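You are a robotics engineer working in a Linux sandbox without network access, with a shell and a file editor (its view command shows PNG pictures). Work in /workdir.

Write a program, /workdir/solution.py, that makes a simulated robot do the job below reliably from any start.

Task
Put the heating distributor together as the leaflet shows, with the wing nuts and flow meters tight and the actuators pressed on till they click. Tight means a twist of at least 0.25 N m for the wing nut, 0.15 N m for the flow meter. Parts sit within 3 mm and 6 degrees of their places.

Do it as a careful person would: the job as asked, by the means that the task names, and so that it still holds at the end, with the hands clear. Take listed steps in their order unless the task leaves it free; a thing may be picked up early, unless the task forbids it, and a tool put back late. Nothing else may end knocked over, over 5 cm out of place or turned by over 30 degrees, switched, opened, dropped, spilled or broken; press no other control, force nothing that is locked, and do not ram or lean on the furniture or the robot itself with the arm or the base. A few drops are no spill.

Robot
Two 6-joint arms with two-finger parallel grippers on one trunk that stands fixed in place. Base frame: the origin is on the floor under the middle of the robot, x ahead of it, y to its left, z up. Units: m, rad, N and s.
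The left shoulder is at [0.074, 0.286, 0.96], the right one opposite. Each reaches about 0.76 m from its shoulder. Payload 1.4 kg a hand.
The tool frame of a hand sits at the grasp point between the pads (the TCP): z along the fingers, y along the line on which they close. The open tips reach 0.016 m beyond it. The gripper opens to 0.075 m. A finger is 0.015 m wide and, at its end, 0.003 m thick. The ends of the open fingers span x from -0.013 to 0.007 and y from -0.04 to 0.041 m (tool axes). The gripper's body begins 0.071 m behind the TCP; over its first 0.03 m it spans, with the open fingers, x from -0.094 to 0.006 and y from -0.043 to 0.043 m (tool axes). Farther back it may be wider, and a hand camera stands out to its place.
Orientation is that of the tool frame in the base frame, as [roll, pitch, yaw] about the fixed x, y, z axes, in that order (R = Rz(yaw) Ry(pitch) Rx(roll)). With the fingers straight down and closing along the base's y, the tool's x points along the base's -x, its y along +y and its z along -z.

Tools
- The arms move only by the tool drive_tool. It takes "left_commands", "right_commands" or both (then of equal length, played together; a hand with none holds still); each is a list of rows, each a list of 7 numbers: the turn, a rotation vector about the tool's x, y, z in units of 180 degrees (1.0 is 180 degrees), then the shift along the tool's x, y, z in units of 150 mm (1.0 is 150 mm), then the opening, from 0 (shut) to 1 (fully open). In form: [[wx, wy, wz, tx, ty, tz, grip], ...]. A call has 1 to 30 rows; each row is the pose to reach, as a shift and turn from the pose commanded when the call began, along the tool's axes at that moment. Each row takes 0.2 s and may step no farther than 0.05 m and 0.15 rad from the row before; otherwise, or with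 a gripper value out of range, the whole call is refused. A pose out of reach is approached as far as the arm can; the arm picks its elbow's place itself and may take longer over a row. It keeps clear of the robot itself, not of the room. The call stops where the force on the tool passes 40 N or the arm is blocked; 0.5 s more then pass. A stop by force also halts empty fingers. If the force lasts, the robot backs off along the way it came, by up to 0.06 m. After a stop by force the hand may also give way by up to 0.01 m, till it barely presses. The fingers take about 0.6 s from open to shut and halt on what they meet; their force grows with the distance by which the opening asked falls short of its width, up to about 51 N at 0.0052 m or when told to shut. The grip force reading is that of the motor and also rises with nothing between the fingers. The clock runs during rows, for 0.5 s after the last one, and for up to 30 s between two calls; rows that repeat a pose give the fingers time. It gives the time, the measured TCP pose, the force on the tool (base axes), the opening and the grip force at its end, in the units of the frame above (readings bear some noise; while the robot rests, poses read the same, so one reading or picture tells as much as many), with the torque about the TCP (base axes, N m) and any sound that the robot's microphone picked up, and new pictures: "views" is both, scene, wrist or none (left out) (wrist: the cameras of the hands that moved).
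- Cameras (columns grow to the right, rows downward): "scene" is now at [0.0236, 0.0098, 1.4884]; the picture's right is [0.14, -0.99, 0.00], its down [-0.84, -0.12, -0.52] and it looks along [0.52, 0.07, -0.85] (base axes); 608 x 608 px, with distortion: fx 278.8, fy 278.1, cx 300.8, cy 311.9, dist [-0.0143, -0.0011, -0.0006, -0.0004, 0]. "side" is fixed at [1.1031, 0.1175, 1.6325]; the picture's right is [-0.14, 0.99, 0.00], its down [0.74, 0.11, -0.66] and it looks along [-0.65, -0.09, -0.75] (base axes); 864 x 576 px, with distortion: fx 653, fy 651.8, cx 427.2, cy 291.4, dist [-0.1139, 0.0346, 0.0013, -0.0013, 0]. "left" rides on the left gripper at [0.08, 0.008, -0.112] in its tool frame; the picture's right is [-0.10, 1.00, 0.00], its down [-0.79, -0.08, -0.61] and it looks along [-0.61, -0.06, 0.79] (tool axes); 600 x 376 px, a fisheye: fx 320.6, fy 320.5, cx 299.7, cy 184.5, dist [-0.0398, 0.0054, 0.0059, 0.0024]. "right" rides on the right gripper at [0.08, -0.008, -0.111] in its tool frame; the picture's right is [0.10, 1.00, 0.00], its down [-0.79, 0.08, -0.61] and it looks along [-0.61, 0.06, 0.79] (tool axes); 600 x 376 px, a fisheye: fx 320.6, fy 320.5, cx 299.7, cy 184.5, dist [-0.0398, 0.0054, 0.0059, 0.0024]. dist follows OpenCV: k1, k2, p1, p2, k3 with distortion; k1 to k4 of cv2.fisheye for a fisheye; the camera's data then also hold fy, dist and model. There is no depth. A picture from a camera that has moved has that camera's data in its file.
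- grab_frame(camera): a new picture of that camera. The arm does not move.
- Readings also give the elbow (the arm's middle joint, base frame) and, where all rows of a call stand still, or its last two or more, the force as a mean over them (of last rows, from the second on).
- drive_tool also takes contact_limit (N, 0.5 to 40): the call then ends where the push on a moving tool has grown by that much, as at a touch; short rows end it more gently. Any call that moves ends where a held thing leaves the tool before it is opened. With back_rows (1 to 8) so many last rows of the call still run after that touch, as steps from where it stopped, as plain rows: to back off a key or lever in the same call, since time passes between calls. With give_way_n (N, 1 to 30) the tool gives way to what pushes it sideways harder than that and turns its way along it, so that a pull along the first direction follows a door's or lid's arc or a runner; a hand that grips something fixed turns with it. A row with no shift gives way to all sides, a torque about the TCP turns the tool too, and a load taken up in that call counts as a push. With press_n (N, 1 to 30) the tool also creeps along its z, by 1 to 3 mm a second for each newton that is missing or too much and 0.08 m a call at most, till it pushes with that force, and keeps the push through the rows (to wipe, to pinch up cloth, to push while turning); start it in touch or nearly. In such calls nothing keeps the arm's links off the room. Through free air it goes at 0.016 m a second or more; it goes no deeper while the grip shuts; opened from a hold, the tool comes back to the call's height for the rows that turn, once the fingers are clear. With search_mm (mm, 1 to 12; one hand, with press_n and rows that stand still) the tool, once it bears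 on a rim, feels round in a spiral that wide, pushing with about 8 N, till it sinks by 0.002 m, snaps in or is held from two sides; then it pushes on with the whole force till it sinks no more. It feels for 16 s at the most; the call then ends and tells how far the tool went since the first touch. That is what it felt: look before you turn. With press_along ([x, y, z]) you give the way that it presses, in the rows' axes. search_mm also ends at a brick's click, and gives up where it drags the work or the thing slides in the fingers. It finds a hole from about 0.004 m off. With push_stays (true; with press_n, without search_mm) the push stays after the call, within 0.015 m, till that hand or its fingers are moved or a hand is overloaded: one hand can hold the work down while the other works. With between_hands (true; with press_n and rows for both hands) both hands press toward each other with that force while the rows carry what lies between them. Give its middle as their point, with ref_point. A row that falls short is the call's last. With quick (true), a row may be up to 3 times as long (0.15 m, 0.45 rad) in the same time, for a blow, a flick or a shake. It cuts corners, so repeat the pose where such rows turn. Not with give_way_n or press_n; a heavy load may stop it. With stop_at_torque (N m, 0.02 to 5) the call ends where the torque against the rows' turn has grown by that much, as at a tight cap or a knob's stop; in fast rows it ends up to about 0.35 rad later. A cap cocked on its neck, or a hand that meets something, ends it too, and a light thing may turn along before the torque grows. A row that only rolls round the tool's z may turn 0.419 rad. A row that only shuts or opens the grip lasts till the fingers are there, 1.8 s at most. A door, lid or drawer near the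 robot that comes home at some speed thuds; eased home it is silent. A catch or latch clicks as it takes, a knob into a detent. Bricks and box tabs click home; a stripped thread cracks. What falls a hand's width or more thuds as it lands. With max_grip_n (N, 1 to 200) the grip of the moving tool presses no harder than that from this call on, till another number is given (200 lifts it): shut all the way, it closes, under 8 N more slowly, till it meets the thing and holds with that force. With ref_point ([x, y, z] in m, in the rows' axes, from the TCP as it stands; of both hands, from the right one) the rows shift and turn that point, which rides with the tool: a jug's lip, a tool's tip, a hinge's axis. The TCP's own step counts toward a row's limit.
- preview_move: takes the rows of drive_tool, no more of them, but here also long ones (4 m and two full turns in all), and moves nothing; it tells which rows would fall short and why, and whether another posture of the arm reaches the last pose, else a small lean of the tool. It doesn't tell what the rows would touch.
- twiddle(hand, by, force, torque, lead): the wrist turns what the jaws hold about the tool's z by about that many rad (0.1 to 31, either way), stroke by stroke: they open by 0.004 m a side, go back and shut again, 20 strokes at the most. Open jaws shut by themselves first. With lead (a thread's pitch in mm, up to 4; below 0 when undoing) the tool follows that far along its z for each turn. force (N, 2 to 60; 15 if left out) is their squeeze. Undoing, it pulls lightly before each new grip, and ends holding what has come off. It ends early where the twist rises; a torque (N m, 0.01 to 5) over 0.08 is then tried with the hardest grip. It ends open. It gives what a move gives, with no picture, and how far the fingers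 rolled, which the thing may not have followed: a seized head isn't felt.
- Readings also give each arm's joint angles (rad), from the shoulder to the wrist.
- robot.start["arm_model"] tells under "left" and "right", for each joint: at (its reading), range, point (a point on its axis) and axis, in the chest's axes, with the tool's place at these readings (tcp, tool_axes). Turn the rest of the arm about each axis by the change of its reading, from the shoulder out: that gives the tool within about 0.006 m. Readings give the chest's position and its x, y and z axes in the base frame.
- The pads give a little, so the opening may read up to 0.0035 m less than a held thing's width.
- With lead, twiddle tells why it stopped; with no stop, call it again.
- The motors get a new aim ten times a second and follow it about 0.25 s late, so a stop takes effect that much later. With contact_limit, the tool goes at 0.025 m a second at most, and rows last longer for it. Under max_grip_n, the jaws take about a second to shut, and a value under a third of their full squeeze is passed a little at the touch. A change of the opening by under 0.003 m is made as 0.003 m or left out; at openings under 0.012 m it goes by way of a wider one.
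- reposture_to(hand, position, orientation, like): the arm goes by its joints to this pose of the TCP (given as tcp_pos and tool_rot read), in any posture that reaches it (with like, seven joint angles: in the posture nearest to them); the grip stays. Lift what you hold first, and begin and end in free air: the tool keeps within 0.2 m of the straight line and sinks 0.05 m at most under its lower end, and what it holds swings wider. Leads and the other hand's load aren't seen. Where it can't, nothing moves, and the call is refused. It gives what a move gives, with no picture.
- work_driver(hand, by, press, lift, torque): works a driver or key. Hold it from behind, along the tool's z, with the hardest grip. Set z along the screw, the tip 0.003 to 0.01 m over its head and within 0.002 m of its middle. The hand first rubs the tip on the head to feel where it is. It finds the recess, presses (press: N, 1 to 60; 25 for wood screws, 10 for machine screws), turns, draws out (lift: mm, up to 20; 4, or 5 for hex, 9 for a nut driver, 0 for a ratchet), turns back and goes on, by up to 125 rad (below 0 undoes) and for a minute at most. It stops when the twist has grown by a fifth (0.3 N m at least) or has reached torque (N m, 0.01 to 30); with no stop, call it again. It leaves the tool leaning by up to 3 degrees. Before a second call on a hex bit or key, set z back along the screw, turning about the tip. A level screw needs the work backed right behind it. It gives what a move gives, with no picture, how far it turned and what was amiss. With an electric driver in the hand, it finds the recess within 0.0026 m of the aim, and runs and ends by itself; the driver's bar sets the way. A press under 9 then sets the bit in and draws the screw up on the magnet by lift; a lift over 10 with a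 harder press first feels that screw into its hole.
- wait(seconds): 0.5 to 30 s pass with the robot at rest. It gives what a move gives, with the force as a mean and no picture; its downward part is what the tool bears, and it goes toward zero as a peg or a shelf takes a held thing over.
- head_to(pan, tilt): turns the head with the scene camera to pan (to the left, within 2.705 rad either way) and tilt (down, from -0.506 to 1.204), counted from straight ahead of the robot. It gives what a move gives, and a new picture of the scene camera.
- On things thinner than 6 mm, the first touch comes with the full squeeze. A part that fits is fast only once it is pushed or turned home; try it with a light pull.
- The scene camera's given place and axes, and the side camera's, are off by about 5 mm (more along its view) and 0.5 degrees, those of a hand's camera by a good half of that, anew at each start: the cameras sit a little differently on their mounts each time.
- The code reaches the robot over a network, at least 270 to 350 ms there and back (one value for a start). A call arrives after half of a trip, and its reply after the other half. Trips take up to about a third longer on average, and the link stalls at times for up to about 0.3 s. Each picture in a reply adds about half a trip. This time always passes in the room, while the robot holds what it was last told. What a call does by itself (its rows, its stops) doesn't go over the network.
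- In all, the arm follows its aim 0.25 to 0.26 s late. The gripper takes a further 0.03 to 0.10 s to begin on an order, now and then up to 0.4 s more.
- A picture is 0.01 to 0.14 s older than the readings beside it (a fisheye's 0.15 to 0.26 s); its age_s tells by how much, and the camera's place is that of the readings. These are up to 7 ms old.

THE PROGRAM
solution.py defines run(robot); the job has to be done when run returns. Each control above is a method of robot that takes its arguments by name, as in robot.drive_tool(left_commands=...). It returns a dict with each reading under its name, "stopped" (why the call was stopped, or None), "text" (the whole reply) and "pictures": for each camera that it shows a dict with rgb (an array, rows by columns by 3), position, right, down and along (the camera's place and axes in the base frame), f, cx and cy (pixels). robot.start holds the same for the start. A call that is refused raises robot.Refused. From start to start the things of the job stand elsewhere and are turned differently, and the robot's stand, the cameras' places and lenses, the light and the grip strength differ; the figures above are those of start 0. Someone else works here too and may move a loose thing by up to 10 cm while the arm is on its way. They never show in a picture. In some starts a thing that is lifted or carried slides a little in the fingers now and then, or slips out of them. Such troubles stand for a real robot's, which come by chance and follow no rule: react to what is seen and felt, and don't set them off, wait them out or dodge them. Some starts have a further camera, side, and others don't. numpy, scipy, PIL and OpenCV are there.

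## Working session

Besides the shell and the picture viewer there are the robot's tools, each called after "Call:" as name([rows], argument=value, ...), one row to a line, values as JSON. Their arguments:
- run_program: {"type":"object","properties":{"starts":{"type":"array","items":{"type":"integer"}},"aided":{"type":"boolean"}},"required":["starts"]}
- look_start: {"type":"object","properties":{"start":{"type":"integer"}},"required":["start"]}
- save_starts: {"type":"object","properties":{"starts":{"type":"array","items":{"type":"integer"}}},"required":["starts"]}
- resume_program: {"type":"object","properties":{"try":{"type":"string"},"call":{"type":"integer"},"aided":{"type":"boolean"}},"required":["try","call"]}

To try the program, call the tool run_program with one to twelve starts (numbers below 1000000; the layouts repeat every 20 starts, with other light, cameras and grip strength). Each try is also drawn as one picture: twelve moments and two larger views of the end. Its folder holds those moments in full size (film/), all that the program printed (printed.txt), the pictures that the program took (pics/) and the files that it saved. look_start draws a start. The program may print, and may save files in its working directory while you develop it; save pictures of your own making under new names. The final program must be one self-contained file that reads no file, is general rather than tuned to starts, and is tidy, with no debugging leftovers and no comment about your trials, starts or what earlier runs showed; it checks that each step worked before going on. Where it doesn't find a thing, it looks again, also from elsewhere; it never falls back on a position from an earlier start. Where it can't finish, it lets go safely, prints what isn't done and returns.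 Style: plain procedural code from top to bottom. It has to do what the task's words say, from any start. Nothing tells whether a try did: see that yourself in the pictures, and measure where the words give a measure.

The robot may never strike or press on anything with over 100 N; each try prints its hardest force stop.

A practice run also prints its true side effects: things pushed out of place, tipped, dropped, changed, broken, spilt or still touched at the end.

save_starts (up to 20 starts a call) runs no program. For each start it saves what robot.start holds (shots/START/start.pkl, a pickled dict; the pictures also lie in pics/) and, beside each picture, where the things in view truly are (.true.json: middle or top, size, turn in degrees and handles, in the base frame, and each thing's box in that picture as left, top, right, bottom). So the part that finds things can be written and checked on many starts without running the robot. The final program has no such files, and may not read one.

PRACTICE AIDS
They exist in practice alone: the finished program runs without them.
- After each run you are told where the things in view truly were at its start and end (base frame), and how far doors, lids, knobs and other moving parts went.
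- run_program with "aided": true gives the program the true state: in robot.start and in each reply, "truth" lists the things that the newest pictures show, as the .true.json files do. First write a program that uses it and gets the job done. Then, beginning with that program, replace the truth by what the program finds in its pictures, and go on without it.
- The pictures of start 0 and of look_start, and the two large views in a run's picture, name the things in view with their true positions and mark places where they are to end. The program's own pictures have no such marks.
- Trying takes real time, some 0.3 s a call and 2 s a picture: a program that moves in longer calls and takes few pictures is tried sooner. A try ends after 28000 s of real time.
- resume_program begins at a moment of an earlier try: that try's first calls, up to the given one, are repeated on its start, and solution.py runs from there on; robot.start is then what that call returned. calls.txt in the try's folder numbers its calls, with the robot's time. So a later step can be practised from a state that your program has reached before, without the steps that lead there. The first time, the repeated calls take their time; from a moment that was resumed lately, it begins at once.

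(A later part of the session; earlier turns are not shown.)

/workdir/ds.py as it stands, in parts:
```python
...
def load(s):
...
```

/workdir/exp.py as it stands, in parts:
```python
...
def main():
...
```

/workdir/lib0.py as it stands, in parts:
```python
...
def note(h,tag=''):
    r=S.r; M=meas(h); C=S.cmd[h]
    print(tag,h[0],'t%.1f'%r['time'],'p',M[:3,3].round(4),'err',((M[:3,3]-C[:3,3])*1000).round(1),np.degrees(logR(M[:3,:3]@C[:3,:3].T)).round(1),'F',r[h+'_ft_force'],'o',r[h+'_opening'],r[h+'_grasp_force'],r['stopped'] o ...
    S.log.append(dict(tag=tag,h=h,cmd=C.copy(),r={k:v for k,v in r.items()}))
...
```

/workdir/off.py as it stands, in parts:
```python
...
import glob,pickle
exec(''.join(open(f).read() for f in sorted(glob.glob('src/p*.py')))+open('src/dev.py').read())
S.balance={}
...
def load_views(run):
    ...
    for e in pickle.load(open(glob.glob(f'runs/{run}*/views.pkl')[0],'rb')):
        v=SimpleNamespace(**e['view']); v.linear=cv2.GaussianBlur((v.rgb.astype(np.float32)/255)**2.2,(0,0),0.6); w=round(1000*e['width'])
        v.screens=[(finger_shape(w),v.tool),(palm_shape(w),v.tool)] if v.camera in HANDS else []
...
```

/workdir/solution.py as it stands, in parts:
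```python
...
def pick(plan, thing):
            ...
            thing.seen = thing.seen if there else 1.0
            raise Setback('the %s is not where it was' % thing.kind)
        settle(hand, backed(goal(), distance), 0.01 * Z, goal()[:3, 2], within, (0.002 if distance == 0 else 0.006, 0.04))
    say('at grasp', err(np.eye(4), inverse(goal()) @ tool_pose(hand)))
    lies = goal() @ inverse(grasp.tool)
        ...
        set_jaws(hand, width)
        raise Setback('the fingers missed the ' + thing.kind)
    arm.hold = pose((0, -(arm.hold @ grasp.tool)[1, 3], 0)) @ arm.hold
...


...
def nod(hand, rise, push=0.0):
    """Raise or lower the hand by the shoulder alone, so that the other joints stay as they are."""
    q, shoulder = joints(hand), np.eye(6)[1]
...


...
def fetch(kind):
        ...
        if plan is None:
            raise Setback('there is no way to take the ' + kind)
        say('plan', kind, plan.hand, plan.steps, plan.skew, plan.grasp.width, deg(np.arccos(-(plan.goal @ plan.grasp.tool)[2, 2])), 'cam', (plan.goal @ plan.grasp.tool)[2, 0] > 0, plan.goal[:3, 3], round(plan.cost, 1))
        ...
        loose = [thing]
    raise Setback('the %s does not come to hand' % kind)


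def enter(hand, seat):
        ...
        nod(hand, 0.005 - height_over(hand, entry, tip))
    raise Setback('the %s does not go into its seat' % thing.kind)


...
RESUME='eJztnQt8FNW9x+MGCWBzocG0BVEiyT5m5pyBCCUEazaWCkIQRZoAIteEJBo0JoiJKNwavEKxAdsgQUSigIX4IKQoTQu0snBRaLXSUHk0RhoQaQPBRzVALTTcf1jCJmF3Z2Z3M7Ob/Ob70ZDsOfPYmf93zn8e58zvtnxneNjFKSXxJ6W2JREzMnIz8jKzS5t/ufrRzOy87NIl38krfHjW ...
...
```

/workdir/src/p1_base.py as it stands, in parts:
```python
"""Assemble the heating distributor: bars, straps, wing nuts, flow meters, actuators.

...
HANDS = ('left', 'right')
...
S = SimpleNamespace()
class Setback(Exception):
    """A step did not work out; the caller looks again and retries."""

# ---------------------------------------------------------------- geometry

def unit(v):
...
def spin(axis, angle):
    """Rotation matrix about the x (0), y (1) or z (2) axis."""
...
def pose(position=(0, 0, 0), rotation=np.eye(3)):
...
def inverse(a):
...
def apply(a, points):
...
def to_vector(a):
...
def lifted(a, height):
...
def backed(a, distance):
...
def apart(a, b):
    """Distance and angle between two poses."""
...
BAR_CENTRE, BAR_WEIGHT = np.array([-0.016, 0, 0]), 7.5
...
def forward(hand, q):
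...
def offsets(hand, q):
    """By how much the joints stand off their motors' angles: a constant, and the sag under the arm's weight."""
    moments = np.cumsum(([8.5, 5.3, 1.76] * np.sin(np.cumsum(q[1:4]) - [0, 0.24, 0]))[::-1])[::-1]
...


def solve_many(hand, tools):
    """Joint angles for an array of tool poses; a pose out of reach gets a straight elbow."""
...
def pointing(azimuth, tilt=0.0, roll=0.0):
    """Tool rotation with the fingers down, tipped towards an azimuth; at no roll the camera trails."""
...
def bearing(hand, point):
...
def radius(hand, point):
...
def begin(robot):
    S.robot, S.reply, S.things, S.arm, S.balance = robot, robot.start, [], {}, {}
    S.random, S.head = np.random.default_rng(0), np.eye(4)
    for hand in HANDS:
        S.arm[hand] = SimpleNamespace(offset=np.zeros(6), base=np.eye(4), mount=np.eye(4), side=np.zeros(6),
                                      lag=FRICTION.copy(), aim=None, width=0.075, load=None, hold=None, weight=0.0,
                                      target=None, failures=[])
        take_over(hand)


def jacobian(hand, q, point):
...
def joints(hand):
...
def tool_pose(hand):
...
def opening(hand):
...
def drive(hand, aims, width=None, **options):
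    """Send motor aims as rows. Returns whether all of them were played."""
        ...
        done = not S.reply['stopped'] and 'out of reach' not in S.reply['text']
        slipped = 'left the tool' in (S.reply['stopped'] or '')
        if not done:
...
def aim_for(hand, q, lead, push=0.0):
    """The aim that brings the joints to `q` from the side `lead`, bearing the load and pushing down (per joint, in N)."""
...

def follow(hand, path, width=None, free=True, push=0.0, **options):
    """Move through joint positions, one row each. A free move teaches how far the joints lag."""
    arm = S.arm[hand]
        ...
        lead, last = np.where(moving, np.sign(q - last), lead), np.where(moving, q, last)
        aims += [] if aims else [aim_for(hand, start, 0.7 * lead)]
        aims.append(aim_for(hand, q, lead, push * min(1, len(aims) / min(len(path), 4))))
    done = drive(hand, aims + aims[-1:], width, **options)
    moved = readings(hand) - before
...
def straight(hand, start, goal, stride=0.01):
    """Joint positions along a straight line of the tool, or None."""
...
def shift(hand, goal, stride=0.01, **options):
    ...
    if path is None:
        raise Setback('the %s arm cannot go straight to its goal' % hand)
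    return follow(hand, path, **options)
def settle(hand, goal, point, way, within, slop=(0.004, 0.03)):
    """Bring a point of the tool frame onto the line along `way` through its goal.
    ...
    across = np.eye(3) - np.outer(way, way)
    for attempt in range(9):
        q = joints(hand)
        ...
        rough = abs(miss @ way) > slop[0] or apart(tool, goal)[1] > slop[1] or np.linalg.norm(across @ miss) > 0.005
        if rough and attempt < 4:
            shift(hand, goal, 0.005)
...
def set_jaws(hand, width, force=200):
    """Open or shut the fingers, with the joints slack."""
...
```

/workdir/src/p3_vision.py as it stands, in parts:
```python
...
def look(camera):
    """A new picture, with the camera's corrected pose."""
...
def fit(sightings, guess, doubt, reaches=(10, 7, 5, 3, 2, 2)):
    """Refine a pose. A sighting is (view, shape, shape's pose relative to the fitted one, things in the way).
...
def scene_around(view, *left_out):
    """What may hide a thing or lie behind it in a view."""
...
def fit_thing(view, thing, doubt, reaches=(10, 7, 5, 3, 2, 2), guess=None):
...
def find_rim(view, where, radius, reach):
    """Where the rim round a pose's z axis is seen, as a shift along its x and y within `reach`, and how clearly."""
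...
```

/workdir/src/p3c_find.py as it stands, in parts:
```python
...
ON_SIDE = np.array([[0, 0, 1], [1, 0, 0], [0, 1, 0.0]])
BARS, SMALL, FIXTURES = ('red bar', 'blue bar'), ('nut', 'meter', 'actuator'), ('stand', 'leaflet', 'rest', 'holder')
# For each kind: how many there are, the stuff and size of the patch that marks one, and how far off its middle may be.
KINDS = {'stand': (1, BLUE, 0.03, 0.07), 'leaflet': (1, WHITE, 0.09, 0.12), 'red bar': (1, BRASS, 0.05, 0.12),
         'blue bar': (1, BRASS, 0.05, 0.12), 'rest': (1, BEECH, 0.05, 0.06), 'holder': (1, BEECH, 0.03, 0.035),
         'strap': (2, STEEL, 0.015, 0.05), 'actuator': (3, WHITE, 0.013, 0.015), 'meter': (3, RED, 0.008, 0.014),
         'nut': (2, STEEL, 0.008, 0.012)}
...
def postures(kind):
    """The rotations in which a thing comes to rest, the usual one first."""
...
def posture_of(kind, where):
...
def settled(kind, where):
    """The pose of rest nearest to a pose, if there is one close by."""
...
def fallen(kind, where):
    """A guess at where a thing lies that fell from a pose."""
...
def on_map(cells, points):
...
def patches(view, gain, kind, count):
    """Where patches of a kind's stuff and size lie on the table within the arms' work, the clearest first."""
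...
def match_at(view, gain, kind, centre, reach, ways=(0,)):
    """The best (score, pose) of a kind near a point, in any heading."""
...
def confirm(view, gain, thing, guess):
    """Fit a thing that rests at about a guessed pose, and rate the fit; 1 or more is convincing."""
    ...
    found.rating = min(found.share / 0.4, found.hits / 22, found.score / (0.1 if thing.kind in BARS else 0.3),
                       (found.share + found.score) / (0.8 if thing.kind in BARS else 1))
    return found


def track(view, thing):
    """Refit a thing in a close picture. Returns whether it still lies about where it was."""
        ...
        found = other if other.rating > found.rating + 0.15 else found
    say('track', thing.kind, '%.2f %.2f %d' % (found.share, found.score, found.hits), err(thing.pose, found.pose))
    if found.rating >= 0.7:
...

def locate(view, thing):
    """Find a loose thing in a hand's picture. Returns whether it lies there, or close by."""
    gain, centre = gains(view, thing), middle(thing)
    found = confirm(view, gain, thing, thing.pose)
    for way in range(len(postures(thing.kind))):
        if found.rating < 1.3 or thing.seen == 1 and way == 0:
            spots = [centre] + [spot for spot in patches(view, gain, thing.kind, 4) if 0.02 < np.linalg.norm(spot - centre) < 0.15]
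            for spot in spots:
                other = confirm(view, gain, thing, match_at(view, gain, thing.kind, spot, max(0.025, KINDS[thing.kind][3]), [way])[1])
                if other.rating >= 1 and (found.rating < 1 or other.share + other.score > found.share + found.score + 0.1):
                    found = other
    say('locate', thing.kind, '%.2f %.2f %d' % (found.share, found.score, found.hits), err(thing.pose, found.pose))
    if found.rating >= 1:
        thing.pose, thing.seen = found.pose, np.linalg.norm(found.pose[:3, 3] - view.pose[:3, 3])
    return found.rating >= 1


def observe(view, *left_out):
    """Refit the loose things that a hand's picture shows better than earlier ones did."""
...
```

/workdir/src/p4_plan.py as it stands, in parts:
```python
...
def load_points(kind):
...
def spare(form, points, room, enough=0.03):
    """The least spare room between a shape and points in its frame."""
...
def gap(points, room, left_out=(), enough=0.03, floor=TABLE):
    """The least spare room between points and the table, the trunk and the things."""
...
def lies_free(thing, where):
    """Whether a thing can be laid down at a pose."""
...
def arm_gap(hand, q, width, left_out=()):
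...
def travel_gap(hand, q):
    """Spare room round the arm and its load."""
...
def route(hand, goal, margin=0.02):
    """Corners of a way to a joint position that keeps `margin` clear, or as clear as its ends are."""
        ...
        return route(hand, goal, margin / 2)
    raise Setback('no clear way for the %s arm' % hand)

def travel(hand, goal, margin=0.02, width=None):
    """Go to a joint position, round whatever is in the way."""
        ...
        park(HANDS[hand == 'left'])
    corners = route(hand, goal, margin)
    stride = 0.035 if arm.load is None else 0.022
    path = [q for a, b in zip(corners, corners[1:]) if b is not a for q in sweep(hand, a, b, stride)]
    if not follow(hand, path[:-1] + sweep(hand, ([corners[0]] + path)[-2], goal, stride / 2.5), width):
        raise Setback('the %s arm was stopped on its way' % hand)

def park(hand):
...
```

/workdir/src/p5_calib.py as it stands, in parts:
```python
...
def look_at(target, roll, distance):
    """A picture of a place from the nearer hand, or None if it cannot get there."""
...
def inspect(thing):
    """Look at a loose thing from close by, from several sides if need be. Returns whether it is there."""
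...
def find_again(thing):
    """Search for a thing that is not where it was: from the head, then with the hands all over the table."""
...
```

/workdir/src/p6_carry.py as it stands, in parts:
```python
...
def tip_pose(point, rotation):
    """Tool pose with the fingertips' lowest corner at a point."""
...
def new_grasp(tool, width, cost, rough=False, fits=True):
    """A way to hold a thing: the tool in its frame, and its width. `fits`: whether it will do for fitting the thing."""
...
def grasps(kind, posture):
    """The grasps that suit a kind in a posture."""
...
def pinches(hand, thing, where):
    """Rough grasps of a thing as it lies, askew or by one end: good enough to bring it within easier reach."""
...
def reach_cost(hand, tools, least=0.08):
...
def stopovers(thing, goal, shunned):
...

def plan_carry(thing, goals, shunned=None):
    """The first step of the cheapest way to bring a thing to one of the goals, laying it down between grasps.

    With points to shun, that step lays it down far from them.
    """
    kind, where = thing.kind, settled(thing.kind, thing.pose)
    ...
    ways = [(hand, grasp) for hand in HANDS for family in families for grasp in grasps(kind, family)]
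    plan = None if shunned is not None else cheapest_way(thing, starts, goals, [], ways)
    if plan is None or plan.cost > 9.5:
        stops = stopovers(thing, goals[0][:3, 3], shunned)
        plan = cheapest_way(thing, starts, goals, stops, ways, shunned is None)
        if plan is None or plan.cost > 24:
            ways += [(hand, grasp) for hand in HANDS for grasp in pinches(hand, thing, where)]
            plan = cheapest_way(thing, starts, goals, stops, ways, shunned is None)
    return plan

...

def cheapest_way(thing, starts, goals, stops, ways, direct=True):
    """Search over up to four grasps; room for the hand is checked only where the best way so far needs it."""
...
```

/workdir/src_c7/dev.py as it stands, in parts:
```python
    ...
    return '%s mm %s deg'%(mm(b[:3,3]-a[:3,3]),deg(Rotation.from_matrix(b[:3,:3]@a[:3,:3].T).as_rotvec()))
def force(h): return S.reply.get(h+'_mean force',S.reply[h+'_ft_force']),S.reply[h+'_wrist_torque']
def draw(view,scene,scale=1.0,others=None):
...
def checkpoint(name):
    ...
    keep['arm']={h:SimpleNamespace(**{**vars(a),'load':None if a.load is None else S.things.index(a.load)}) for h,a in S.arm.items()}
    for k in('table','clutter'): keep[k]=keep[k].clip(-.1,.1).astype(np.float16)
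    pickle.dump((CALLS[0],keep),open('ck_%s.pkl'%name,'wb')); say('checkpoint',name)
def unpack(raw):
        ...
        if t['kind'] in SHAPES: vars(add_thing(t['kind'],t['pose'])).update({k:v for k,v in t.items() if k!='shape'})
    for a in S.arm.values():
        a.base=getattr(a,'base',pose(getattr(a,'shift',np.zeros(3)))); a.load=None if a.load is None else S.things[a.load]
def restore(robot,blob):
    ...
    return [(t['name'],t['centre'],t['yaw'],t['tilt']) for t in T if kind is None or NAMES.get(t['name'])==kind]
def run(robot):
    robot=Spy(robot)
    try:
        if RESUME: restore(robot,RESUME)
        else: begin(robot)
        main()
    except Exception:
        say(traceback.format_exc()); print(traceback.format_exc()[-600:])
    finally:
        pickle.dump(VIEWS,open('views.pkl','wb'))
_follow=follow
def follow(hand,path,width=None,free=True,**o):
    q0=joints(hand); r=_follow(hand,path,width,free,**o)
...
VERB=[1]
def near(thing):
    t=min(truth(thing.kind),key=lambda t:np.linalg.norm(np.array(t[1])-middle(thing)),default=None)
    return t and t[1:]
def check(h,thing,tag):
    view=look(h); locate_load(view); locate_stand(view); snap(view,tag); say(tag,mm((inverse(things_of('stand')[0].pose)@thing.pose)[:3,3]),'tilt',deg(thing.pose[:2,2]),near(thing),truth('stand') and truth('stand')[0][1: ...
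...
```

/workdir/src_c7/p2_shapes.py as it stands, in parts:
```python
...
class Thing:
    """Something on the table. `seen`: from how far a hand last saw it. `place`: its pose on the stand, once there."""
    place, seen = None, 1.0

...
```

```bash
cd /workdir && cat > src/p7_skills.py <<'EOF'


# ---------------------------------------------------------------- picking and placing

def fitting(base, seats, entry, rest, turns, play, pushes, grip):
    """How a kind is fitted: on what, where, how far above its seat it enters and first comes to rest, into how many
    equal turns its symmetry is split, how far off it still goes in, with what pushes, and how hard it is held."""
    return SimpleNamespace(**locals())


FITTINGS = {'red bar': fitting('stand', [(0, 0.055, 0.067)], 0.02, 0, 1, 0.0025, (2, 5, 8), 200),
            'blue bar': fitting('stand', [(0, -0.055, 0.067)], 0.02, 0, 1, 0.0025, (2, 5, 8), 200),
            'strap': fitting('stand', [(x, 0, 0.0735) for x in (-0.105, 0.105)], 0.0205, 0, 2, 0.0013, (0.5, 2.5), 200),
            'nut': fitting('stand', [(x, 0, 0.0895) for x in (-0.105, 0.105)], 0.0165, 0.008, 24, 0.0011, (1, 3), 30),
            'meter': fitting('red bar', [(x, 0, 0.018) for x in (0, -0.05, 0.05)], 0.01, 0.005, 24, 0.0011, (1, 3), 40),
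            'actuator': fitting('blue bar', [(x, 0, 0.017) for x in (0, -0.05, 0.05)], 0.011, 0.001, 24, 0.0011, (1.5, 4), 40)}


def base_of(kind):
    return things_of(FITTINGS[kind].base)[0]


def put_in_place(kinds):
    for kind in kinds:
        for thing in things_of(kind):
            if thing.place is not None:
                thing.pose = base_of(kind).pose @ thing.place


def locate_stand(view, kind):
    """Refit the stand together with the bars that lie in it, and then the bar that carries a kind."""
    stand = things_of('stand')[0]
    members = [(stand, np.eye(4))] + [(bar, bar.place) for bar in things_of(*BARS) if bar.place is not None]
    sightings = [(view, thing.shape, relative, scene_around(view, thing, S.arm[view.camera].load)) for thing, relative in members]
    found = fit(sightings, levelled(stand.pose), (0.006, 0.006, 0.004, 0.015, 0.015, 0.03))
    say('stand', round(found.share, 2), found.hits, err(stand.pose, found.pose), mm(np.sqrt(np.diag(found.spread))))
    if found.share < 0.4:
        guess = match_at(view, gains(view, *[thing for thing, _ in members]), 'stand', middle(stand), 0.1)[1]
        moved = fit(sightings, guess, (0.01, 0.01, 0.004, 0.015, 0.015, 0.06), (16, 12, 8, 5, 3, 2, 2))
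        found = moved if moved.share > 0.55 and moved.hits > 1.5 * found.hits + 40 else found
    stand.pose = found.pose
    put_in_place(FITTINGS)
    if base_of(kind) is not stand:
        bar = base_of(kind)
        bar.pose = fit_thing(view, bar, (0.001, 0.0007, 0.0005, 0.002, 0.002, 0.003), (4, 3, 2, 2)).pose
        say('bar', err(stand.pose @ bar.place, bar.pose))
        put_in_place([kind])


def locate_load(view):
    """Refit what the hand holds: close to how it was taken, unless the picture shows that it has slid."""
    arm = S.arm[view.camera]
    thing = arm.load
    sighting = (view, thing.shape, arm.taken, scene_around(view, thing))
    doubt = np.array([0.001, 0.0005, 0.001, 0.008, 0.008 if thing.kind in SMALL else 0.03, 0.008])
    found = fit([sighting], view.tool, doubt, (8, 5, 3, 2, 2))
    slid = fit([sighting], view.tool, doubt * [4, 1.5, 4, 2, 10, 2], (20, 16, 12, 8, 5, 3, 2, 2))
    say('load', round(found.share, 2), found.hits, err(np.eye(4), inverse(view.tool) @ found.pose), 'slid', round(slid.share, 2), slid.hits, err(np.eye(4), inverse(view.tool) @ slid.pose))
    if slid.share > max(0.45, found.share + 0.15) and slid.hits > found.hits:
        thing.pose = slid.pose @ arm.taken
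        arm.taken = inverse(view.tool) @ thing.pose
    else:
        thing.pose = found.pose @ arm.taken
    if thing.kind == 'strap' and unit(view.pose[:3, 3] - thing.pose[:3, 3]) @ thing.pose[:3, 2] > 0.6:
        step, clear = find_rim(view, thing.pose @ pose(0.015 * Z), 0.0047, (0.001, 0.006))
        say('rim', mm(step), round(float(clear), 2))
        thing.pose = thing.pose @ pose(step * (clear > 0.38))
    arm.hold = inverse(view.tool) @ thing.pose


def approach(hand, thing, relative, width, stages):
    """Bring the hand to a pose in a loose thing's frame, looking before each stage: (distance left, tolerance)."""
    known = thing.pose = settled(thing.kind, thing.pose)
    travel(hand, solve_many(hand, backed(known @ relative, 0.04)), width=width)
    for distance, within in stages:
        view, thing.pose = look(hand), known
        there = track(view, thing)
        snap(view, 'locate')
        if not there:
            thing.seen = 1.0
            S.blanks.append(middle(thing))
            raise failure(hand, 'the %s is not where it was' % thing.kind)
        if np.any(apart(known @ relative, thing.pose @ relative) > np.array([0.012, 0.2])):
            thing.seen = 1.0
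            raise Setback('the %s has moved' % thing.kind)
        goal = thing.pose @ relative
        settle(hand, backed(goal, distance), 0.01 * Z, goal[:3, 2], within, (0.002 + distance / 5, 0.04))


def pick(plan, thing):
    hand, grasp, arm = plan.hand, plan.grasp, S.arm[plan.hand]
    stages = [(0.018, 0.002), (0, 0.001)] + [(0, 0.0006)] * (thing.kind == 'nut' and grasp.width > 0.03)
    approach(hand, thing, plan.turn @ grasp.tool, plan.width, stages)
    say('at grasp', err(np.eye(4), inverse(thing.pose @ plan.turn @ grasp.tool) @ tool_pose(hand)))
    arm.hold = inverse(tool_pose(hand)) @ thing.pose @ plan.turn
    set_jaws(hand, 0, FITTINGS[thing.kind].grip)
    say('closed', opening(hand), S.reply[hand + '_grasp_force'], force(hand))
    if opening(hand) < 0.003 or not grasp.rough and abs(opening(hand) - grasp.width) > 0.004:
        set_jaws(hand, plan.width)
        thing.seen = 1.0
        S.blanks.append(middle(thing))
        raise failure(hand, 'the fingers missed the ' + thing.kind)
    arm.hold = arm.taken = pose((0, -(arm.hold @ grasp.tool)[1, 3], 0)) @ arm.hold
    arm.load, arm.weight = thing, BAR_WEIGHT * (thing.kind in BARS)
    shift(hand, lifted(tool_pose(hand), 0.035), 0.006)
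    if grasp.fits:
        view = look(hand)
        locate_load(view)
        snap(view, 'held')
        arm.taken = arm.hold


def nod(hand, rise, push=0.0):
    """Raise or lower the hand by the shoulder alone, so that the other joints stay as they are."""
    q, shoulder = joints(hand), np.eye(6)[1]
    turn = rise / jacobian(hand, q, forward(hand, q)[:3, 3])[2, 1]
    follow(hand, [q + shoulder * turn * k / 4 for k in range(1, 5)], free=False, push=push * shoulder)


def lower(hand, depth, pushes):
    """Nod down by `depth`, leaning on what is in the way with one push after another. Returns whether it got there."""
    goal = tool_pose(hand)[2, 3] - depth
    for push in pushes:
        nod(hand, goal - tool_pose(hand)[2, 3], push)
        say('  lower', push, mm(tool_pose(hand)[2, 3] - goal), S.reply[hand + '_ft_force'])
        if tool_pose(hand)[2, 3] < goal + 0.002:
            return True
    return False


def withdraw(hand):
    """Take the hand a little way back, or else up."""
    for goal in (backed(tool_pose(hand), 0.035), lifted(tool_pose(hand), 0.035)):
        path = straight(hand, tool_pose(hand), goal, 0.008)
        if path and follow(hand, path):
            return


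def release(hand):
    arm = S.arm[hand]
    thing, arm.weight = arm.load, 0
    thing.pose = tool_pose(hand) @ arm.hold
    set_jaws(hand, 0, FITTINGS[thing.kind].grip)
    set_jaws(hand, opening(hand) + 0.011)
    arm.load = None
    withdraw(hand)


def lay(hand, where, rest):
    """Leave the load on the table at a pose, from which it settles to another."""
    arm = S.arm[hand]
    thing, tool = arm.load, where @ inverse(arm.hold)
    travel(hand, solve_many(hand, lifted(tool, 0.03)))
    shift(hand, lifted(tool, 0.003), 0.005, free=False)
    lower(hand, tool_pose(hand)[2, 3] - tool[2, 3] + 0.005, (2, 5) if thing.kind in BARS else (1,))
    release(hand)
    thing.pose, thing.seen = rest, 1.0
    say('laid', near(thing))


def put_aside(hand):
    """Leave the load on a free place of the table, or else on whatever is below it."""
    arm = S.arm[hand]
    thing, grasp = arm.load, new_grasp(inverse(arm.hold), opening(hand), 0)
    stops = stopovers(thing, tool_pose(hand)[:3, 3], None)
    costs = way_costs(thing, np.array([stop[0] for stop in stops]), slice(0, 0), hand, grasp) + [stop[1] for stop in stops]
    for k in np.argsort(costs)[:min(300, np.isfinite(costs).sum())]:
        if lies_free(thing, stops[k][0]) and room_for(hand, grasp, thing, stops[k][0], grasp.width + 0.011) >= 0:
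            return lay(hand, stops[k][0], stops[k][2])
    for _ in range(10):
        if not lower(hand, 0.02, (2,)):
            break
    release(hand)
    thing.pose, thing.seen = fallen(thing.kind, thing.pose), 1.0


def drag(thing):
    """Press the shut fingertips on a thing that cannot be taken and pull it nearer or into the open.

    Returns whether there was a way to do so.
    """
    where = settled(thing.kind, thing.pose)
    points = apply(where, load_points(thing.kind))
    top, raised = points[points[:, 2] > points[:, 2].max() - 0.001].mean(0), points[points[:, 2] > points[:, 2].min() + 0.005]
    pulls, options = [], []
    for way in np.array([spin(2, angle)[:, 0] for angle in np.arange(24) * np.pi / 12]):
        rolling = np.linalg.norm(np.cross(way, where[:3, 2])) if thing.kind in SMALL[1:] else 0
        pull = way * (0.06 - 0.045 * rolling ** 2)
        rooms = [gap(raised + pull * k / 4, 0, [thing], 0.04, 0) for k in range(5)]
        if min(rooms) > min(0.004, rooms[0] - 0.001) and on_map(S.table, top + pull) > 0.04:
            nearer = [max(0.55, min(radius(hand, point) for hand in HANDS)) for point in (top, top + pull)]
            pulls.append((100 * (nearer[1] - nearer[0]) + 100 * (rooms[0] - rooms[-1]) + 2 * rolling, pull))
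    for (cost, pull), hand, tilt, roll in itertools.product(pulls, HANDS, np.radians(np.arange(0, 73, 6)), (np.pi / 2, -np.pi / 2, 0)):
        rotation = pointing(bearing(hand, top), tilt, roll)
        tool = pose(top - rotation @ (-0.001, -0.003 * np.sign(rotation[2, 1]), 0.015), rotation) if roll else tip_pose(top, rotation)
        cost += (roll == 0) + tilt + 2 * reach_cost(hand, np.array([tool, pose(pull) @ tool]), 0.03).max()
        options += [(cost, hand, tool, pull)] * bool(np.isfinite(cost))
    for _, hand, tool, pull in sorted(options, key=lambda option: option[0]):
        if all(arm_gap(hand, solve_many(hand, pose(pull * k / 3) @ tool), 0, [thing]) > 0.001 for k in range(4)):
            say('drag', thing.kind, hand, deg(np.arccos(-tool[2, 2])), mm(pull))
            relative = inverse(where) @ lifted(tool, 0.007)
            approach(hand, thing, relative, 0, [(0, 0.0015)] * 2)
            tool, thing.seen = lifted(thing.pose @ relative, -0.007), 1.0
            path = straight(hand, tool, pose(pull) @ tool, 0.005)
            if path is None:
                raise failure(hand, 'the %s is out of reach' % thing.kind)
            follow(hand, [solve_many(hand, tool)] * 4, free=False, push=3)
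            follow(hand, path, free=False, push=3, pushing=True)
            nod(hand, 0.03)
            thing.pose = pose(pull) @ thing.pose
            say('dragged', near(thing))
            return True
    return False


# ---------------------------------------------------------------- bringing a part into its seat

def height_over(hand, where):
    """How far the load is above a pose on its base."""
    arm = S.arm[hand]
    return (tool_pose(hand) @ arm.hold)[2, 3] - (base_of(arm.load.kind).pose @ where)[2, 3]


def hover(hand, entry, looks):
    """Hold the load just over a pose on its base, on the arc that the shoulder takes.

    Gives where that arc arrives on the pose's level, in the base's frame.
    """
    arm, kind = S.arm[hand], S.arm[hand].load.kind
    tip = Z * 0.012 * (kind == 'strap')
    for _ in range(looks):
        view = look(hand)
        locate_stand(view, kind)
        locate_load(view)
        snap(view, 'hover')
        point, target = apply(arm.hold, tip), apply(base_of(kind).pose @ entry, tip)
        way = unit(jacobian(hand, joints(hand), target)[:3, 1])
        goal = pose(0.005 * way / way[2]) @ base_of(kind).pose @ entry @ inverse(arm.hold)
        before = apply(tool_pose(hand), point)
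        say('hover', err(tool_pose(hand) @ arm.hold, goal @ arm.hold), near(arm.load))
        settle(hand, goal, point, way, FITTINGS[kind].play / 2, (0.003, 0.035))
        if np.linalg.norm(apply(tool_pose(hand), point) - before) < 0.003:
            break
    now = apply(tool_pose(hand), point)
    return apply(inverse(base_of(kind).pose), now + way * (target[2] - now[2]) / way[2])


def enter(hand, seat):
    """Bring the load over its seat and feel it in, trying the likeliest spot that is left each time."""
    arm, kind = S.arm[hand], S.arm[hand].load.kind
    fits = FITTINGS[kind]
    entry = lifted(seat, fits.entry)
    travel(hand, solve_many(hand, lifted(base_of(kind).pose @ entry, 0.018) @ inverse(arm.hold)))
    if kind == 'meter':
        hover(hand, pose(0.008 * Y) @ entry, 2)
        lower(hand, height_over(hand, entry) + 0.008, fits.pushes)
        say('rim at', mm(height_over(hand, entry)), near(arm.load))
        entry = lifted(entry, np.clip(height_over(hand, entry), -0.006, 0.006))
        nod(hand, 0.006)
    spots = np.stack(np.meshgrid(*[np.arange(-0.006, 0.0061, 0.0003)] * 2, [0]), -1)[:, :, 0]
    across = spots @ (inverse(base_of(kind).pose) @ tool_pose(hand))[:3, 1]
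    distance = np.linalg.norm(spots, axis=-1)
    chance = np.exp(-0.5 * ((distance / 0.0017) ** 2 + (across / 0.0011) ** 2)) + 0.05 * np.exp(-0.5 * (distance / 0.003) ** 2)
    for attempt in range(6 if kind in BARS else 24):
        aim = spots.reshape(-1, 3)[ndimage.gaussian_filter(chance, fits.play / 0.0005, mode='constant').argmax()]
        landing = hover(hand, pose(aim) @ entry, 2 if attempt else 4) - entry[:3, 3]
        inside = lower(hand, height_over(hand, entry) + min(0.008, fits.entry - fits.rest - 0.0005), fits.pushes)
        say('PECK', kind, attempt, mm(aim[:2]), mm(landing[:2]), inside, mm(height_over(hand, entry)), where_truly(hand, seat))
        if inside:
            return
        chance *= 1 - 0.85 * np.exp(-(np.linalg.norm((spots - landing)[..., :2], axis=-1) / fits.play) ** 4)
        nod(hand, 0.005 - height_over(hand, entry))
    raise failure(hand, 'the %s does not go into its seat' % kind)


def set_down(hand, seat):
    """Take the load, which has entered its seat, all the way down and let go."""
    fits = FITTINGS[S.arm[hand].load.kind]
    rest = lifted(seat, fits.rest)
    if fits.entry - fits.rest > 0.012:
        shift(hand, lifted(tool_pose(hand), -height_over(hand, rest) - 0.002), 0.004, free=False)
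    if not fits.rest or height_over(hand, rest) > 0.003:
        lower(hand, height_over(hand, rest) + 0.002, fits.pushes[:2])
    release(hand)


def check_place(hand, thing):
    """Make sure by pictures that a thing sits where it was put; if not, it counts as loose again."""
    for roll in (None, 0, 1.5, -1.5):
        view = look(hand) if roll is None else look_at(middle(thing), roll, 0.24)
        if view:
            place, thing.place = thing.place, None
            locate_stand(view, thing.kind)
            thing.place, thing.pose = place, base_of(thing.kind).pose @ place
            found = confirm(view, gains(view, thing), thing, thing.pose)
            off = to_vector(inverse(thing.pose) @ found.pose)
            snap(view, 'placed')
            say('PLACED', thing.kind, '%.2f %.2f %d' % (found.share, found.score, found.hits), mm(off[:3]), deg(off[3:]), near(thing))
            limit = [0.004] * 3 + [0.15, 0.15, 4] if thing.kind in SMALL else [0.0022, 0.003, 0.003, 0.04, 0.06, 0.08]
            if found.share > 0.4 and found.hits > 20 and (np.abs(off) < limit).all():
                thing.place = place @ pose(off[:3] * [1, 0.5, 0] * (thing.kind in BARS))
                return
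    thing.place, thing.pose, thing.seen = None, found.pose, 1.0 if found.rating < 1 else 0.2
    raise Setback('the %s does not sit right' % thing.kind)
EOF
cat > src/p8_screw.py <<'EOF'


# ---------------------------------------------------------------- screwing and pressing

# For each kind: height of the fingertips over its seat, opening for the way back, least opening when it is held,
# the angle that it takes to screw it home, and the twist that shows it to be tight with some to spare.
THREADS = {'nut': (0.0045, 0.056, 0.012, 40, 0.4), 'meter': (0.021, 0.037, 0.021, 19, 0.24)}


def wrapped(angle):
    return (angle + np.pi) % (2 * np.pi) - np.pi


def grip_at(point, azimuth, tilt):
    """Tool pose with the fingertips on both sides of a point on an upright part's axis."""
    beyond = 0.007 * np.sin(tilt) - 0.006 * np.cos(tilt) ** 2
    return tip_pose(point + beyond * spin(2, azimuth)[:, 0], pointing(azimuth, tilt))


def plan_stroke(thing, point, width):
    """The hand, tilt, first azimuth and angle of the widest free sweep round an upright part."""
    options, step = [], np.radians(5)
    for hand, tilt in itertools.product(HANDS, np.radians([0, 8, 16, 24, 32, 40, 46, 52, 58, 64])):
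        azimuths = bearing(hand, point) + step * np.arange(-24, 25)
        tools = np.array([grip_at(point, azimuth, tilt) for azimuth in azimuths])
        run = 0
        for azimuth, q, cost in zip(azimuths, solve_many(hand, tools), reach_cost(hand, tools, 0.1)):
            run = run + 1 if cost < 5 and arm_gap(hand, q, width, [thing]) > 0.001 else 0
            angle = min((run - 1) * step, np.pi)
            if thing.kind == 'nut' and angle < 2.44:
                angle = min(angle, np.pi / 2)
            options.append((0.5 * tilt + 0.2 * abs(azimuth - angle / 2 - azimuths[24]) - angle, hand, tilt, azimuth, angle))
    if min(options)[4] < 0.5:
        raise Setback('there is no room to turn the ' + thing.kind)
    return min(options)[1:]


def swing(hand, point, tilt, first, last, width, push=0.0):
    """Set the jaws, then carry the hand round an upright part."""
    azimuths = np.linspace(first, last, int(abs(last - first) / 0.11) + 2)[1:]
    follow(hand, [solve_many(hand, grip_at(point, azimuth, tilt)) for azimuth in azimuths], width, width > 0, push)


def screw(thing):
    """Turn a part that sits on its thread, stroke by stroke, until it is tight.

    The jaws bring a wing nut into line as they shut, so the wings need not be seen.
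    """
    height, width, least, home, tight = THREADS[thing.kind]
    seat = lifted(thing.place, -FITTINGS[thing.kind].rest)

    def point():
        return apply(base_of(thing.kind).pose @ seat, Z * height)

    hand, tilt, first, angle = plan_stroke(thing, point(), width)
    say('stroke plan', hand, deg(tilt), deg(first - bearing(hand, point())), deg(angle))
    travel(hand, solve_many(hand, backed(grip_at(point(), first - angle / 2, tilt), 0.04)), width=width)
    locate_stand(look(hand), thing.kind)
    shift(hand, grip_at(point(), first - angle / 2, tilt), 0.006)
    azimuth, twists, signs, misses, piece = first - angle / 2, [], 0, 0, np.pi / 2
    while signs < 2 and misses < 3 and thing.turned < 2.5 * home:
        swing(hand, point(), tilt, azimuth, first, width)
        if len(twists) < 1 or misses:
            view = look(hand)
            locate_stand(view, thing.kind)
            snap(view, 'stroke')
        settle(hand, grip_at(point(), first, tilt), 0.01 * Z, Z, 0.002, (0.0025, 0.06))
        set_jaws(hand, 0, 25)
        azimuth, held = first, opening(hand)
        misses = misses + 1 if held < least else 0
        while azimuth > first - angle + 0.01 and signs < 2 and opening(hand) > least:
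            step = (azimuth - first + angle) / np.ceil((azimuth - first + angle) / piece - 0.01)
            swing(hand, point(), tilt, azimuth, azimuth - step, 0, 1.0)
            azimuth, thing.turned = azimuth - step, thing.turned + step
            twists.append(S.reply[hand + '_wrist_torque'][2])
            rise = twists[-1] - np.clip(np.median(twists[:8]), 0, 0.25)
            astray = apart(tool_pose(hand), grip_at(point(), azimuth, tilt))[0]
            say('STROKE', thing.kind, deg(thing.turned), held, opening(hand), 'twist', twists[-1], 'astray', mm((inverse(grip_at(point(), azimuth, tilt)) @ tool_pose(hand))[:3, 3]), where_truly(hand, None, thing))
            signs = signs + 1 if rise > tight else max(0, signs - 0.25)
            if thing.turned > 0.6 * home and (rise > tight / 2 or astray > 0.005 or abs(opening(hand) - held) > 0.0015):
                piece = 0.35
        set_jaws(hand, 0, 25)
    set_jaws(hand, width)
    withdraw(hand)
    if signs < 2:
        thing.place, thing.pose, thing.seen, thing.turned = None, fallen(thing.kind, thing.pose), 1.0, 0
        raise Setback('the %s does not come tight' % thing.kind)
    thing.place = seat


def press(thing):
    """Press an actuator home with the shut fingertips, harder and harder until it clicks."""
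    def top(height):
        return apply(base_of(thing.kind).pose @ thing.place, Z * (0.0525 + height))

    options = []
    for hand, tilt, turn in itertools.product(HANDS, np.radians(np.arange(0, 61, 5)), (0, 0.4, -0.4, 0.8, -0.8)):
        tool = tip_pose(top(0), pointing(bearing(hand, top(0)) + turn, tilt))
        options.append((tilt + 0.3 * abs(turn) + reach_cost(hand, tool), hand, tool))
    for cost, hand, tool in sorted(options, key=lambda option: option[0]):
        if np.isfinite(cost) and arm_gap(hand, solve_many(hand, tool), 0, [thing]) > 0.004:
            break
    else:
        raise Setback('there is no room to press the actuator')
    travel(hand, solve_many(hand, lifted(tool, 0.025)), width=0)
    view = look(hand)
    locate_stand(view, thing.kind)
    snap(view, 'press')
    settle(hand, tip_pose(top(0.006), tool[:3, :3]), 0.015 * Z, Z, 0.0012, (0.003, 0.05))
    q = solve_many(hand, tip_pose(top(0), tool[:3, :3]))
    for push in (4, 12, 18, 23, 28, 33, 38, 44):
        if S.snapped or not follow(hand, [q] * 4, free=False, push=push, pushing=push > 4):
            break
        say('PRESS', push, err(forward(hand, q), tool_pose(hand)), force(hand)[0], S.snapped)
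    follow(hand, [q] * 3, free=False)
    shift(hand, lifted(tool_pose(hand), 0.03))
    if not S.snapped:
        raise failure(hand, 'the actuator does not click')
EOF
cat > src/p9_job.py <<'EOF'


# ---------------------------------------------------------------- the job

def loose(*kinds):
    """The parts of some kinds that are not yet on the stand, the nearest first."""
    return sorted((thing for thing in things_of(*kinds) if thing.place is None),
                  key=lambda thing: min(radius(hand, middle(thing)) for hand in HANDS))


def open_seats(kind):
    """The poses that a part may have in a seat not yet taken; a middle seat comes before its neighbours."""
    fits = FITTINGS[kind]
    taken = [thing.place[:2, 3] for thing in things_of(kind) if thing.place is not None]
    seats = [seat for seat in fits.seats if all(np.linalg.norm(other - seat[:2]) > 0.02 for other in taken)]
    return [pose(seat, spin(2, 2 * np.pi * k / fits.turns)) for seat in (seats[:1] if len(seats) == 3 else seats)
            for k in range(fits.turns)]


def goals_for(kind):
    return [base_of(kind).pose @ lifted(seat, FITTINGS[kind].rest) for seat in open_seats(kind)]


def make_sure_of(thing):
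    if thing.seen == 1 and not inspect(thing):
        find_again(thing)


def move_aside(thing, shunned):
    """Lay a loose thing down well away from some points. Returns whether there was a way to do so."""
    make_sure_of(thing)
    plan = plan_carry(thing, [], shunned)
    if plan:
        say('aside', thing.kind, plan.hand, plan.grasp.rough, plan.goal[:3, 3])
        pick(plan, thing)
        lay(plan.hand, plan.goal, plan.rest)
        make_sure_of(thing)
    return plan is not None


def free_up(thing):
    """Make a thing that cannot be taken easier to get at: move a neighbour away, or drag it."""
    far = min(radius(hand, middle(thing)) for hand in HANDS) > 0.66
    if far and drag(thing):
        return
    others = [(gap_between(thing, other), other) for other in loose('strap', *SMALL) if other is not thing]
    for distance, other in sorted(others, key=lambda pair: pair[0]):
        if distance < 0.07 and move_aside(other, apply(thing.pose, load_points(thing.kind))):
            return
    if far or not drag(thing):
        raise Setback('there is no way to take the ' + thing.kind)


def gap_between(thing, other):
    return spare(other.shape, apply(inverse(other.pose) @ thing.pose, load_points(thing.kind)), np.zeros(len(load_points(thing.kind))), 0.1)


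def clear_the_way():
    """Move away the small parts that the bars would put out of the hands' reach."""
    stand, real = things_of('stand')[0], S.things
    for thing in loose('strap', *SMALL):
        S.things = [other for other in real if other.kind in FIXTURES or other is thing]
        coming = [add_thing(kind, stand.pose @ pose(seat)) for kind in BARS + ('strap',) for seat in FITTINGS[kind].seats]
        coming += [add_thing('meter', coming[0].pose @ pose(seat)) for seat in FITTINGS['meter'].seats]
        hemmed_in = min(gap_between(thing, other) for other in coming) < 0.1 and not plan_carry(thing, [], middle(thing)[None], 16)
        S.things = real
        if hemmed_in:
            move_aside(thing, np.vstack([apply(other.pose, load_points(other.kind)) for other in coming]))


def fetch(kind):
    """Take up a part of a kind, so that it can be fitted. Gives the hand and the seat."""
    queue = loose(kind)
    for _ in range(10):
        for thing in queue:
            make_sure_of(thing)
            plan = plan_carry(thing, goals_for(kind))
            if plan:
                break
        else:
            free_up(queue[0])
            continue
        say('plan', kind, plan.hand, plan.steps, 'rough' * plan.grasp.rough, round(plan.grasp.width, 3), tilts(thing.pose @ plan.turn @ plan.grasp.tool), '->', tilts(plan.goal @ plan.grasp.tool), plan.goal[:3, 3], round(float(plan.cost), 1))
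        seat = min(open_seats(kind), key=lambda seat: sum(apart(base_of(kind).pose @ seat, plan.goal)))
        pick(plan, thing)
        if plan.steps == 1:
            return plan.hand, seat
        lay(plan.hand, plan.goal, plan.rest)
        queue.sort(key=lambda other: other is not thing)
    raise Setback('the %s does not come to hand' % kind)


def put_on(kind):
    """Bring one more part of a kind into a seat."""
    hand, seat = fetch(kind)
    thing, rest, S.snapped = S.arm[hand].load, lifted(seat, FITTINGS[kind].rest), False
    try:
        enter(hand, seat)
        set_down(hand, seat)
    except Setback:
        if S.arm[hand].load or np.linalg.norm((middle(thing) - centre_of(thing.shape, base_of(kind).pose @ seat))[:2]) > 0.012:
            raise
        recover()
    thing.place, thing.pose = rest, base_of(kind).pose @ rest
    if kind != 'nut':
        check_place(hand, thing)


def recover():
    """After a setback: put down what is still held, let go of anything else, and take the hands back."""
    for hand in HANDS:
        if S.arm[hand].load:
            put_aside(hand)
            continue
        if S.arm[hand].width < 0.003:
            set_jaws(hand, opening(hand) + 0.02)
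        if travel_gap(hand, joints(hand)) < 0.012:
            withdraw(hand)


def persevere(step, attempts):
    """Carry out a step, starting it afresh after each setback."""
    for attempt in range(attempts):
        try:
            if attempt:
                recover()
            return step()
        except (Setback, S.robot.Refused) as trouble:
            say('SETBACK', trouble)
            last = trouble
    raise Setback(str(last))


def fit_one(kind):
    """Put a part on and make it fast, going on from where an earlier attempt got to."""
    if all(thing.done or thing.place is None for thing in things_of(kind)):
        put_on(kind)
    thing = next(thing for thing in things_of(kind) if thing.place is not None and not thing.done)
    if kind in THREADS:
        screw(thing)
    elif kind == 'actuator':
        press(thing)
    thing.done = True
    say('DONE', kind, near(thing))


def run(robot):
    begin(robot)
    try:
        persevere(get_bearings, 2)
        persevere(clear_the_way, 6)
        for kind, fits in FITTINGS.items():
            for _ in fits.seats:
                persevere(lambda: fit_one(kind), 12)
    except Setback as trouble:
        print('Stopped:', trouble)
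    try:
        persevere(lambda: [recover(), park('left'), park('right')], 3)
    except Setback as trouble:
        print('The hands are not parked:', trouble)
    for kind, fits in FITTINGS.items():
        missing = len(fits.seats) - sum(thing.done for thing in things_of(kind))
        if missing:
            print('Not done: %d of %d %s parts' % (missing, len(fits.seats), kind))
EOF
python3 - <<'EOF'
from sub import sub
sub('p1_base.py','''def follow(hand, path, width=None, free=True, push=0.0, **options):
    """Move through joint positions, one row each. A free move teaches how far the joints lag."""''','''def follow(hand, path, width=None, free=True, push=0.0, pushing=False):
    """Move through joint positions, one row each. A free move teaches how far the joints lag.

    A push builds up over the first rows, unless the hand is pushing already.
    """''')
sub('p1_base.py','''        aims += [] if aims else [aim_for(hand, start, 0.7 * lead)]
        aims.append(aim_for(hand, q, lead, push * min(1, len(aims) / min(len(path), 4))))
    done = drive(hand, aims + aims[-1:], width, **options)''','''        aims += [] if aims or pushing else [aim_for(hand, start, 0.7 * lead)]
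        aims.append(aim_for(hand, q, lead, push * (1 if pushing else min(1, len(aims) / min(len(path), 4)))))
    done = drive(hand, aims + aims[-1:], width)''')
sub('p1_base.py',"raise Setback('the %s arm cannot go straight to its goal' % hand)","raise failure(hand, 'the %s arm cannot go straight to its goal' % hand)")
sub('p1_base.py','''# ---------------------------------------------------------------- geometry
''','''def failure(hand, text):
    """A setback for which the hand's last target is to blame, so that the next plan prefers another."""
    S.arm[hand].failures += [S.arm[hand].target] * (S.arm[hand].target is not None)
    return Setback(text)


# ---------------------------------------------------------------- geometry
''')
sub('p1_base.py',"    S.random, S.head = np.random.default_rng(0), np.eye(4)","    S.random, S.head, S.blanks, S.snapped = np.random.default_rng(0), np.eye(4), [], False")
sub('p1_base.py',"hold=None, weight=0.0,\n                                      target=None,","hold=None, taken=None,\n                                      weight=0.0, target=None,")
sub('p1_base.py',"""        slipped = 'left the tool'""","""        S.snapped |= 'snap' in S.reply['text'] or 'click' in S.reply['text']
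        slipped = 'left the tool'""")
sub('p1_base.py',"for attempt in range(9):","for attempt in range(7):")
sub('p1_base.py',"if rough and attempt < 4:","if rough and attempt < 3:")
sub('p2_shapes.py','''    """Something on the table. `seen`: from how far a hand last saw it. `place`: its pose on the stand, once there."""
    place, seen = None, 1.0''','''    """Something on the table. `seen`: from how far a hand last saw it. `place`: its pose on its base, once there."""
    place, seen, turned, done = None, 1.0, 0.0, False''')
sub('p4_plan.py',"raise Setback('no clear way for the %s arm' % hand)","raise failure(hand, 'no clear way for the %s arm' % hand)")
sub('p4_plan.py',"raise Setback('the %s arm was stopped on its way' % hand)","raise failure(hand, 'the %s arm was stopped on its way' % hand)")
sub('p4_plan.py',"    corners = route(hand, goal, margin)\n","    arm.target = forward(hand, goal)\n    corners = route(hand, goal, margin)\n")
s=open('src/p3c_find.py').read()
a=s.index('def locate(view'); b=s.index('def observe(')
s=s[:a]+'''def locate(view, thing):
    """Find a loose thing in a hand's picture, in any posture. Returns whether it lies there, or close by."""
    gain, centre, reach = gains(view, thing), middle(thing), max(0.025, KINDS[thing.kind][3])
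    found = confirm(view, gain, thing, settled(thing.kind, thing.pose))
    spots = [centre] + [spot for spot in patches(view, gain, thing.kind, 4) if 0.02 < np.linalg.norm((spot - centre)[:2]) < 0.15]
    for spot, way in itertools.product(spots, range(len(postures(thing.kind)))):
        if found.rating < 1.3 or spot is centre and (thing.kind == 'nut' or thing.seen == 1 and way == 0):
            other = confirm(view, gain, thing, match_at(view, gain, thing.kind, spot, reach, [way])[1])
            other.rating -= 0.2 * sum(np.linalg.norm(centre_of(thing.shape, other.pose) - blank) < 0.015 for blank in S.blanks)
            if other.rating >= 1 and (found.rating < 1 or other.share + other.score > found.share + found.score + 0.03):
                found = other
    say('locate', thing.kind, '%.2f %.2f %d' % (found.share, found.score, found.hits), posture_of(thing.kind, found.pose), err(thing.pose, found.pose))
    if found.rating >= 1:
        thing.pose, thing.seen = found.pose, np.linalg.norm(found.pose[:3, 3] - view.pose[:3, 3])
    return found.rating >= 1


'''+s[b:]
s=s.replace("""            other.rating -= 0.2 * sum(np.linalg.norm(centre_of(thing.shape, other.pose) - blank) < 0.015 for blank in S.blanks)
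""","")
s=s.replace("""                       (found.share + found.score) / (0.8 if thing.kind in BARS else 1))
    return found""","""                       (found.share + found.score) / (0.8 if thing.kind in BARS else 1))
    found.rating -= 0.07 * sum(np.linalg.norm(centre_of(thing.shape, found.pose) - blank) < 0.015 for blank in S.blanks)
    return found""")
open('src/p3c_find.py','w').write(s)
# planner: no goals = any stopover
sub('p6_carry.py','''def plan_carry(thing, goals, shunned=None):
    """The first step of the cheapest way to bring a thing to one of the goals, laying it down between grasps.

    With points to shun, that step lays it down far from them.
    """''','''def plan_carry(thing, goals, shunned=None, most=np.inf):
    """The first step of the cheapest way to bring a thing to one of the goals, laying it down between grasps.

    Without goals, any place on the table will do that is far from the shunned points.
    """''')
sub('p6_carry.py','''    plan = None if shunned is not None else cheapest_way(thing, starts, goals, [], ways)
    if plan is None or plan.cost > 9.5:
        stops = stopovers(thing, goals[0][:3, 3], shunned)
        plan = cheapest_way(thing, starts, goals, stops, ways, shunned is None)
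        if plan is None or plan.cost > 24:
            ways += [(hand, grasp) for hand in HANDS for grasp in pinches(hand, thing, where)]
            plan = cheapest_way(thing, starts, goals, stops, ways, shunned is None)
    return plan''','''    plan = cheapest_way(thing, starts, goals, [], ways) if goals else None
    if plan is None or plan.cost > 9.5:
        stops = stopovers(thing, (goals + [where])[0][:3, 3], shunned)
        plan = cheapest_way(thing, starts, goals, stops, ways)
        if plan is None or plan.cost > 24:
            ways += [(hand, grasp) for hand in HANDS for grasp in pinches(hand, thing, where)]
            plan = cheapest_way(thing, starts, goals, stops, ways)
    return plan if plan and plan.cost < most else None''')
s=open('src/p6_carry.py').read()
a=s.index('def cheapest_way(')
s=s[:a]+'''def cheapest_steps(cost, first, toll, group, restful, last, count):
    """The cheapest chain of up to `count` carries as (way, pose) pairs, the first pair first, and its cost.

    `cost` is by way and pose; `first`, `toll` and `last` are what it costs to begin at, stop at and end at each pose.
    A thing left at a pose may be taken up again at the restful poses of the same group.
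    """
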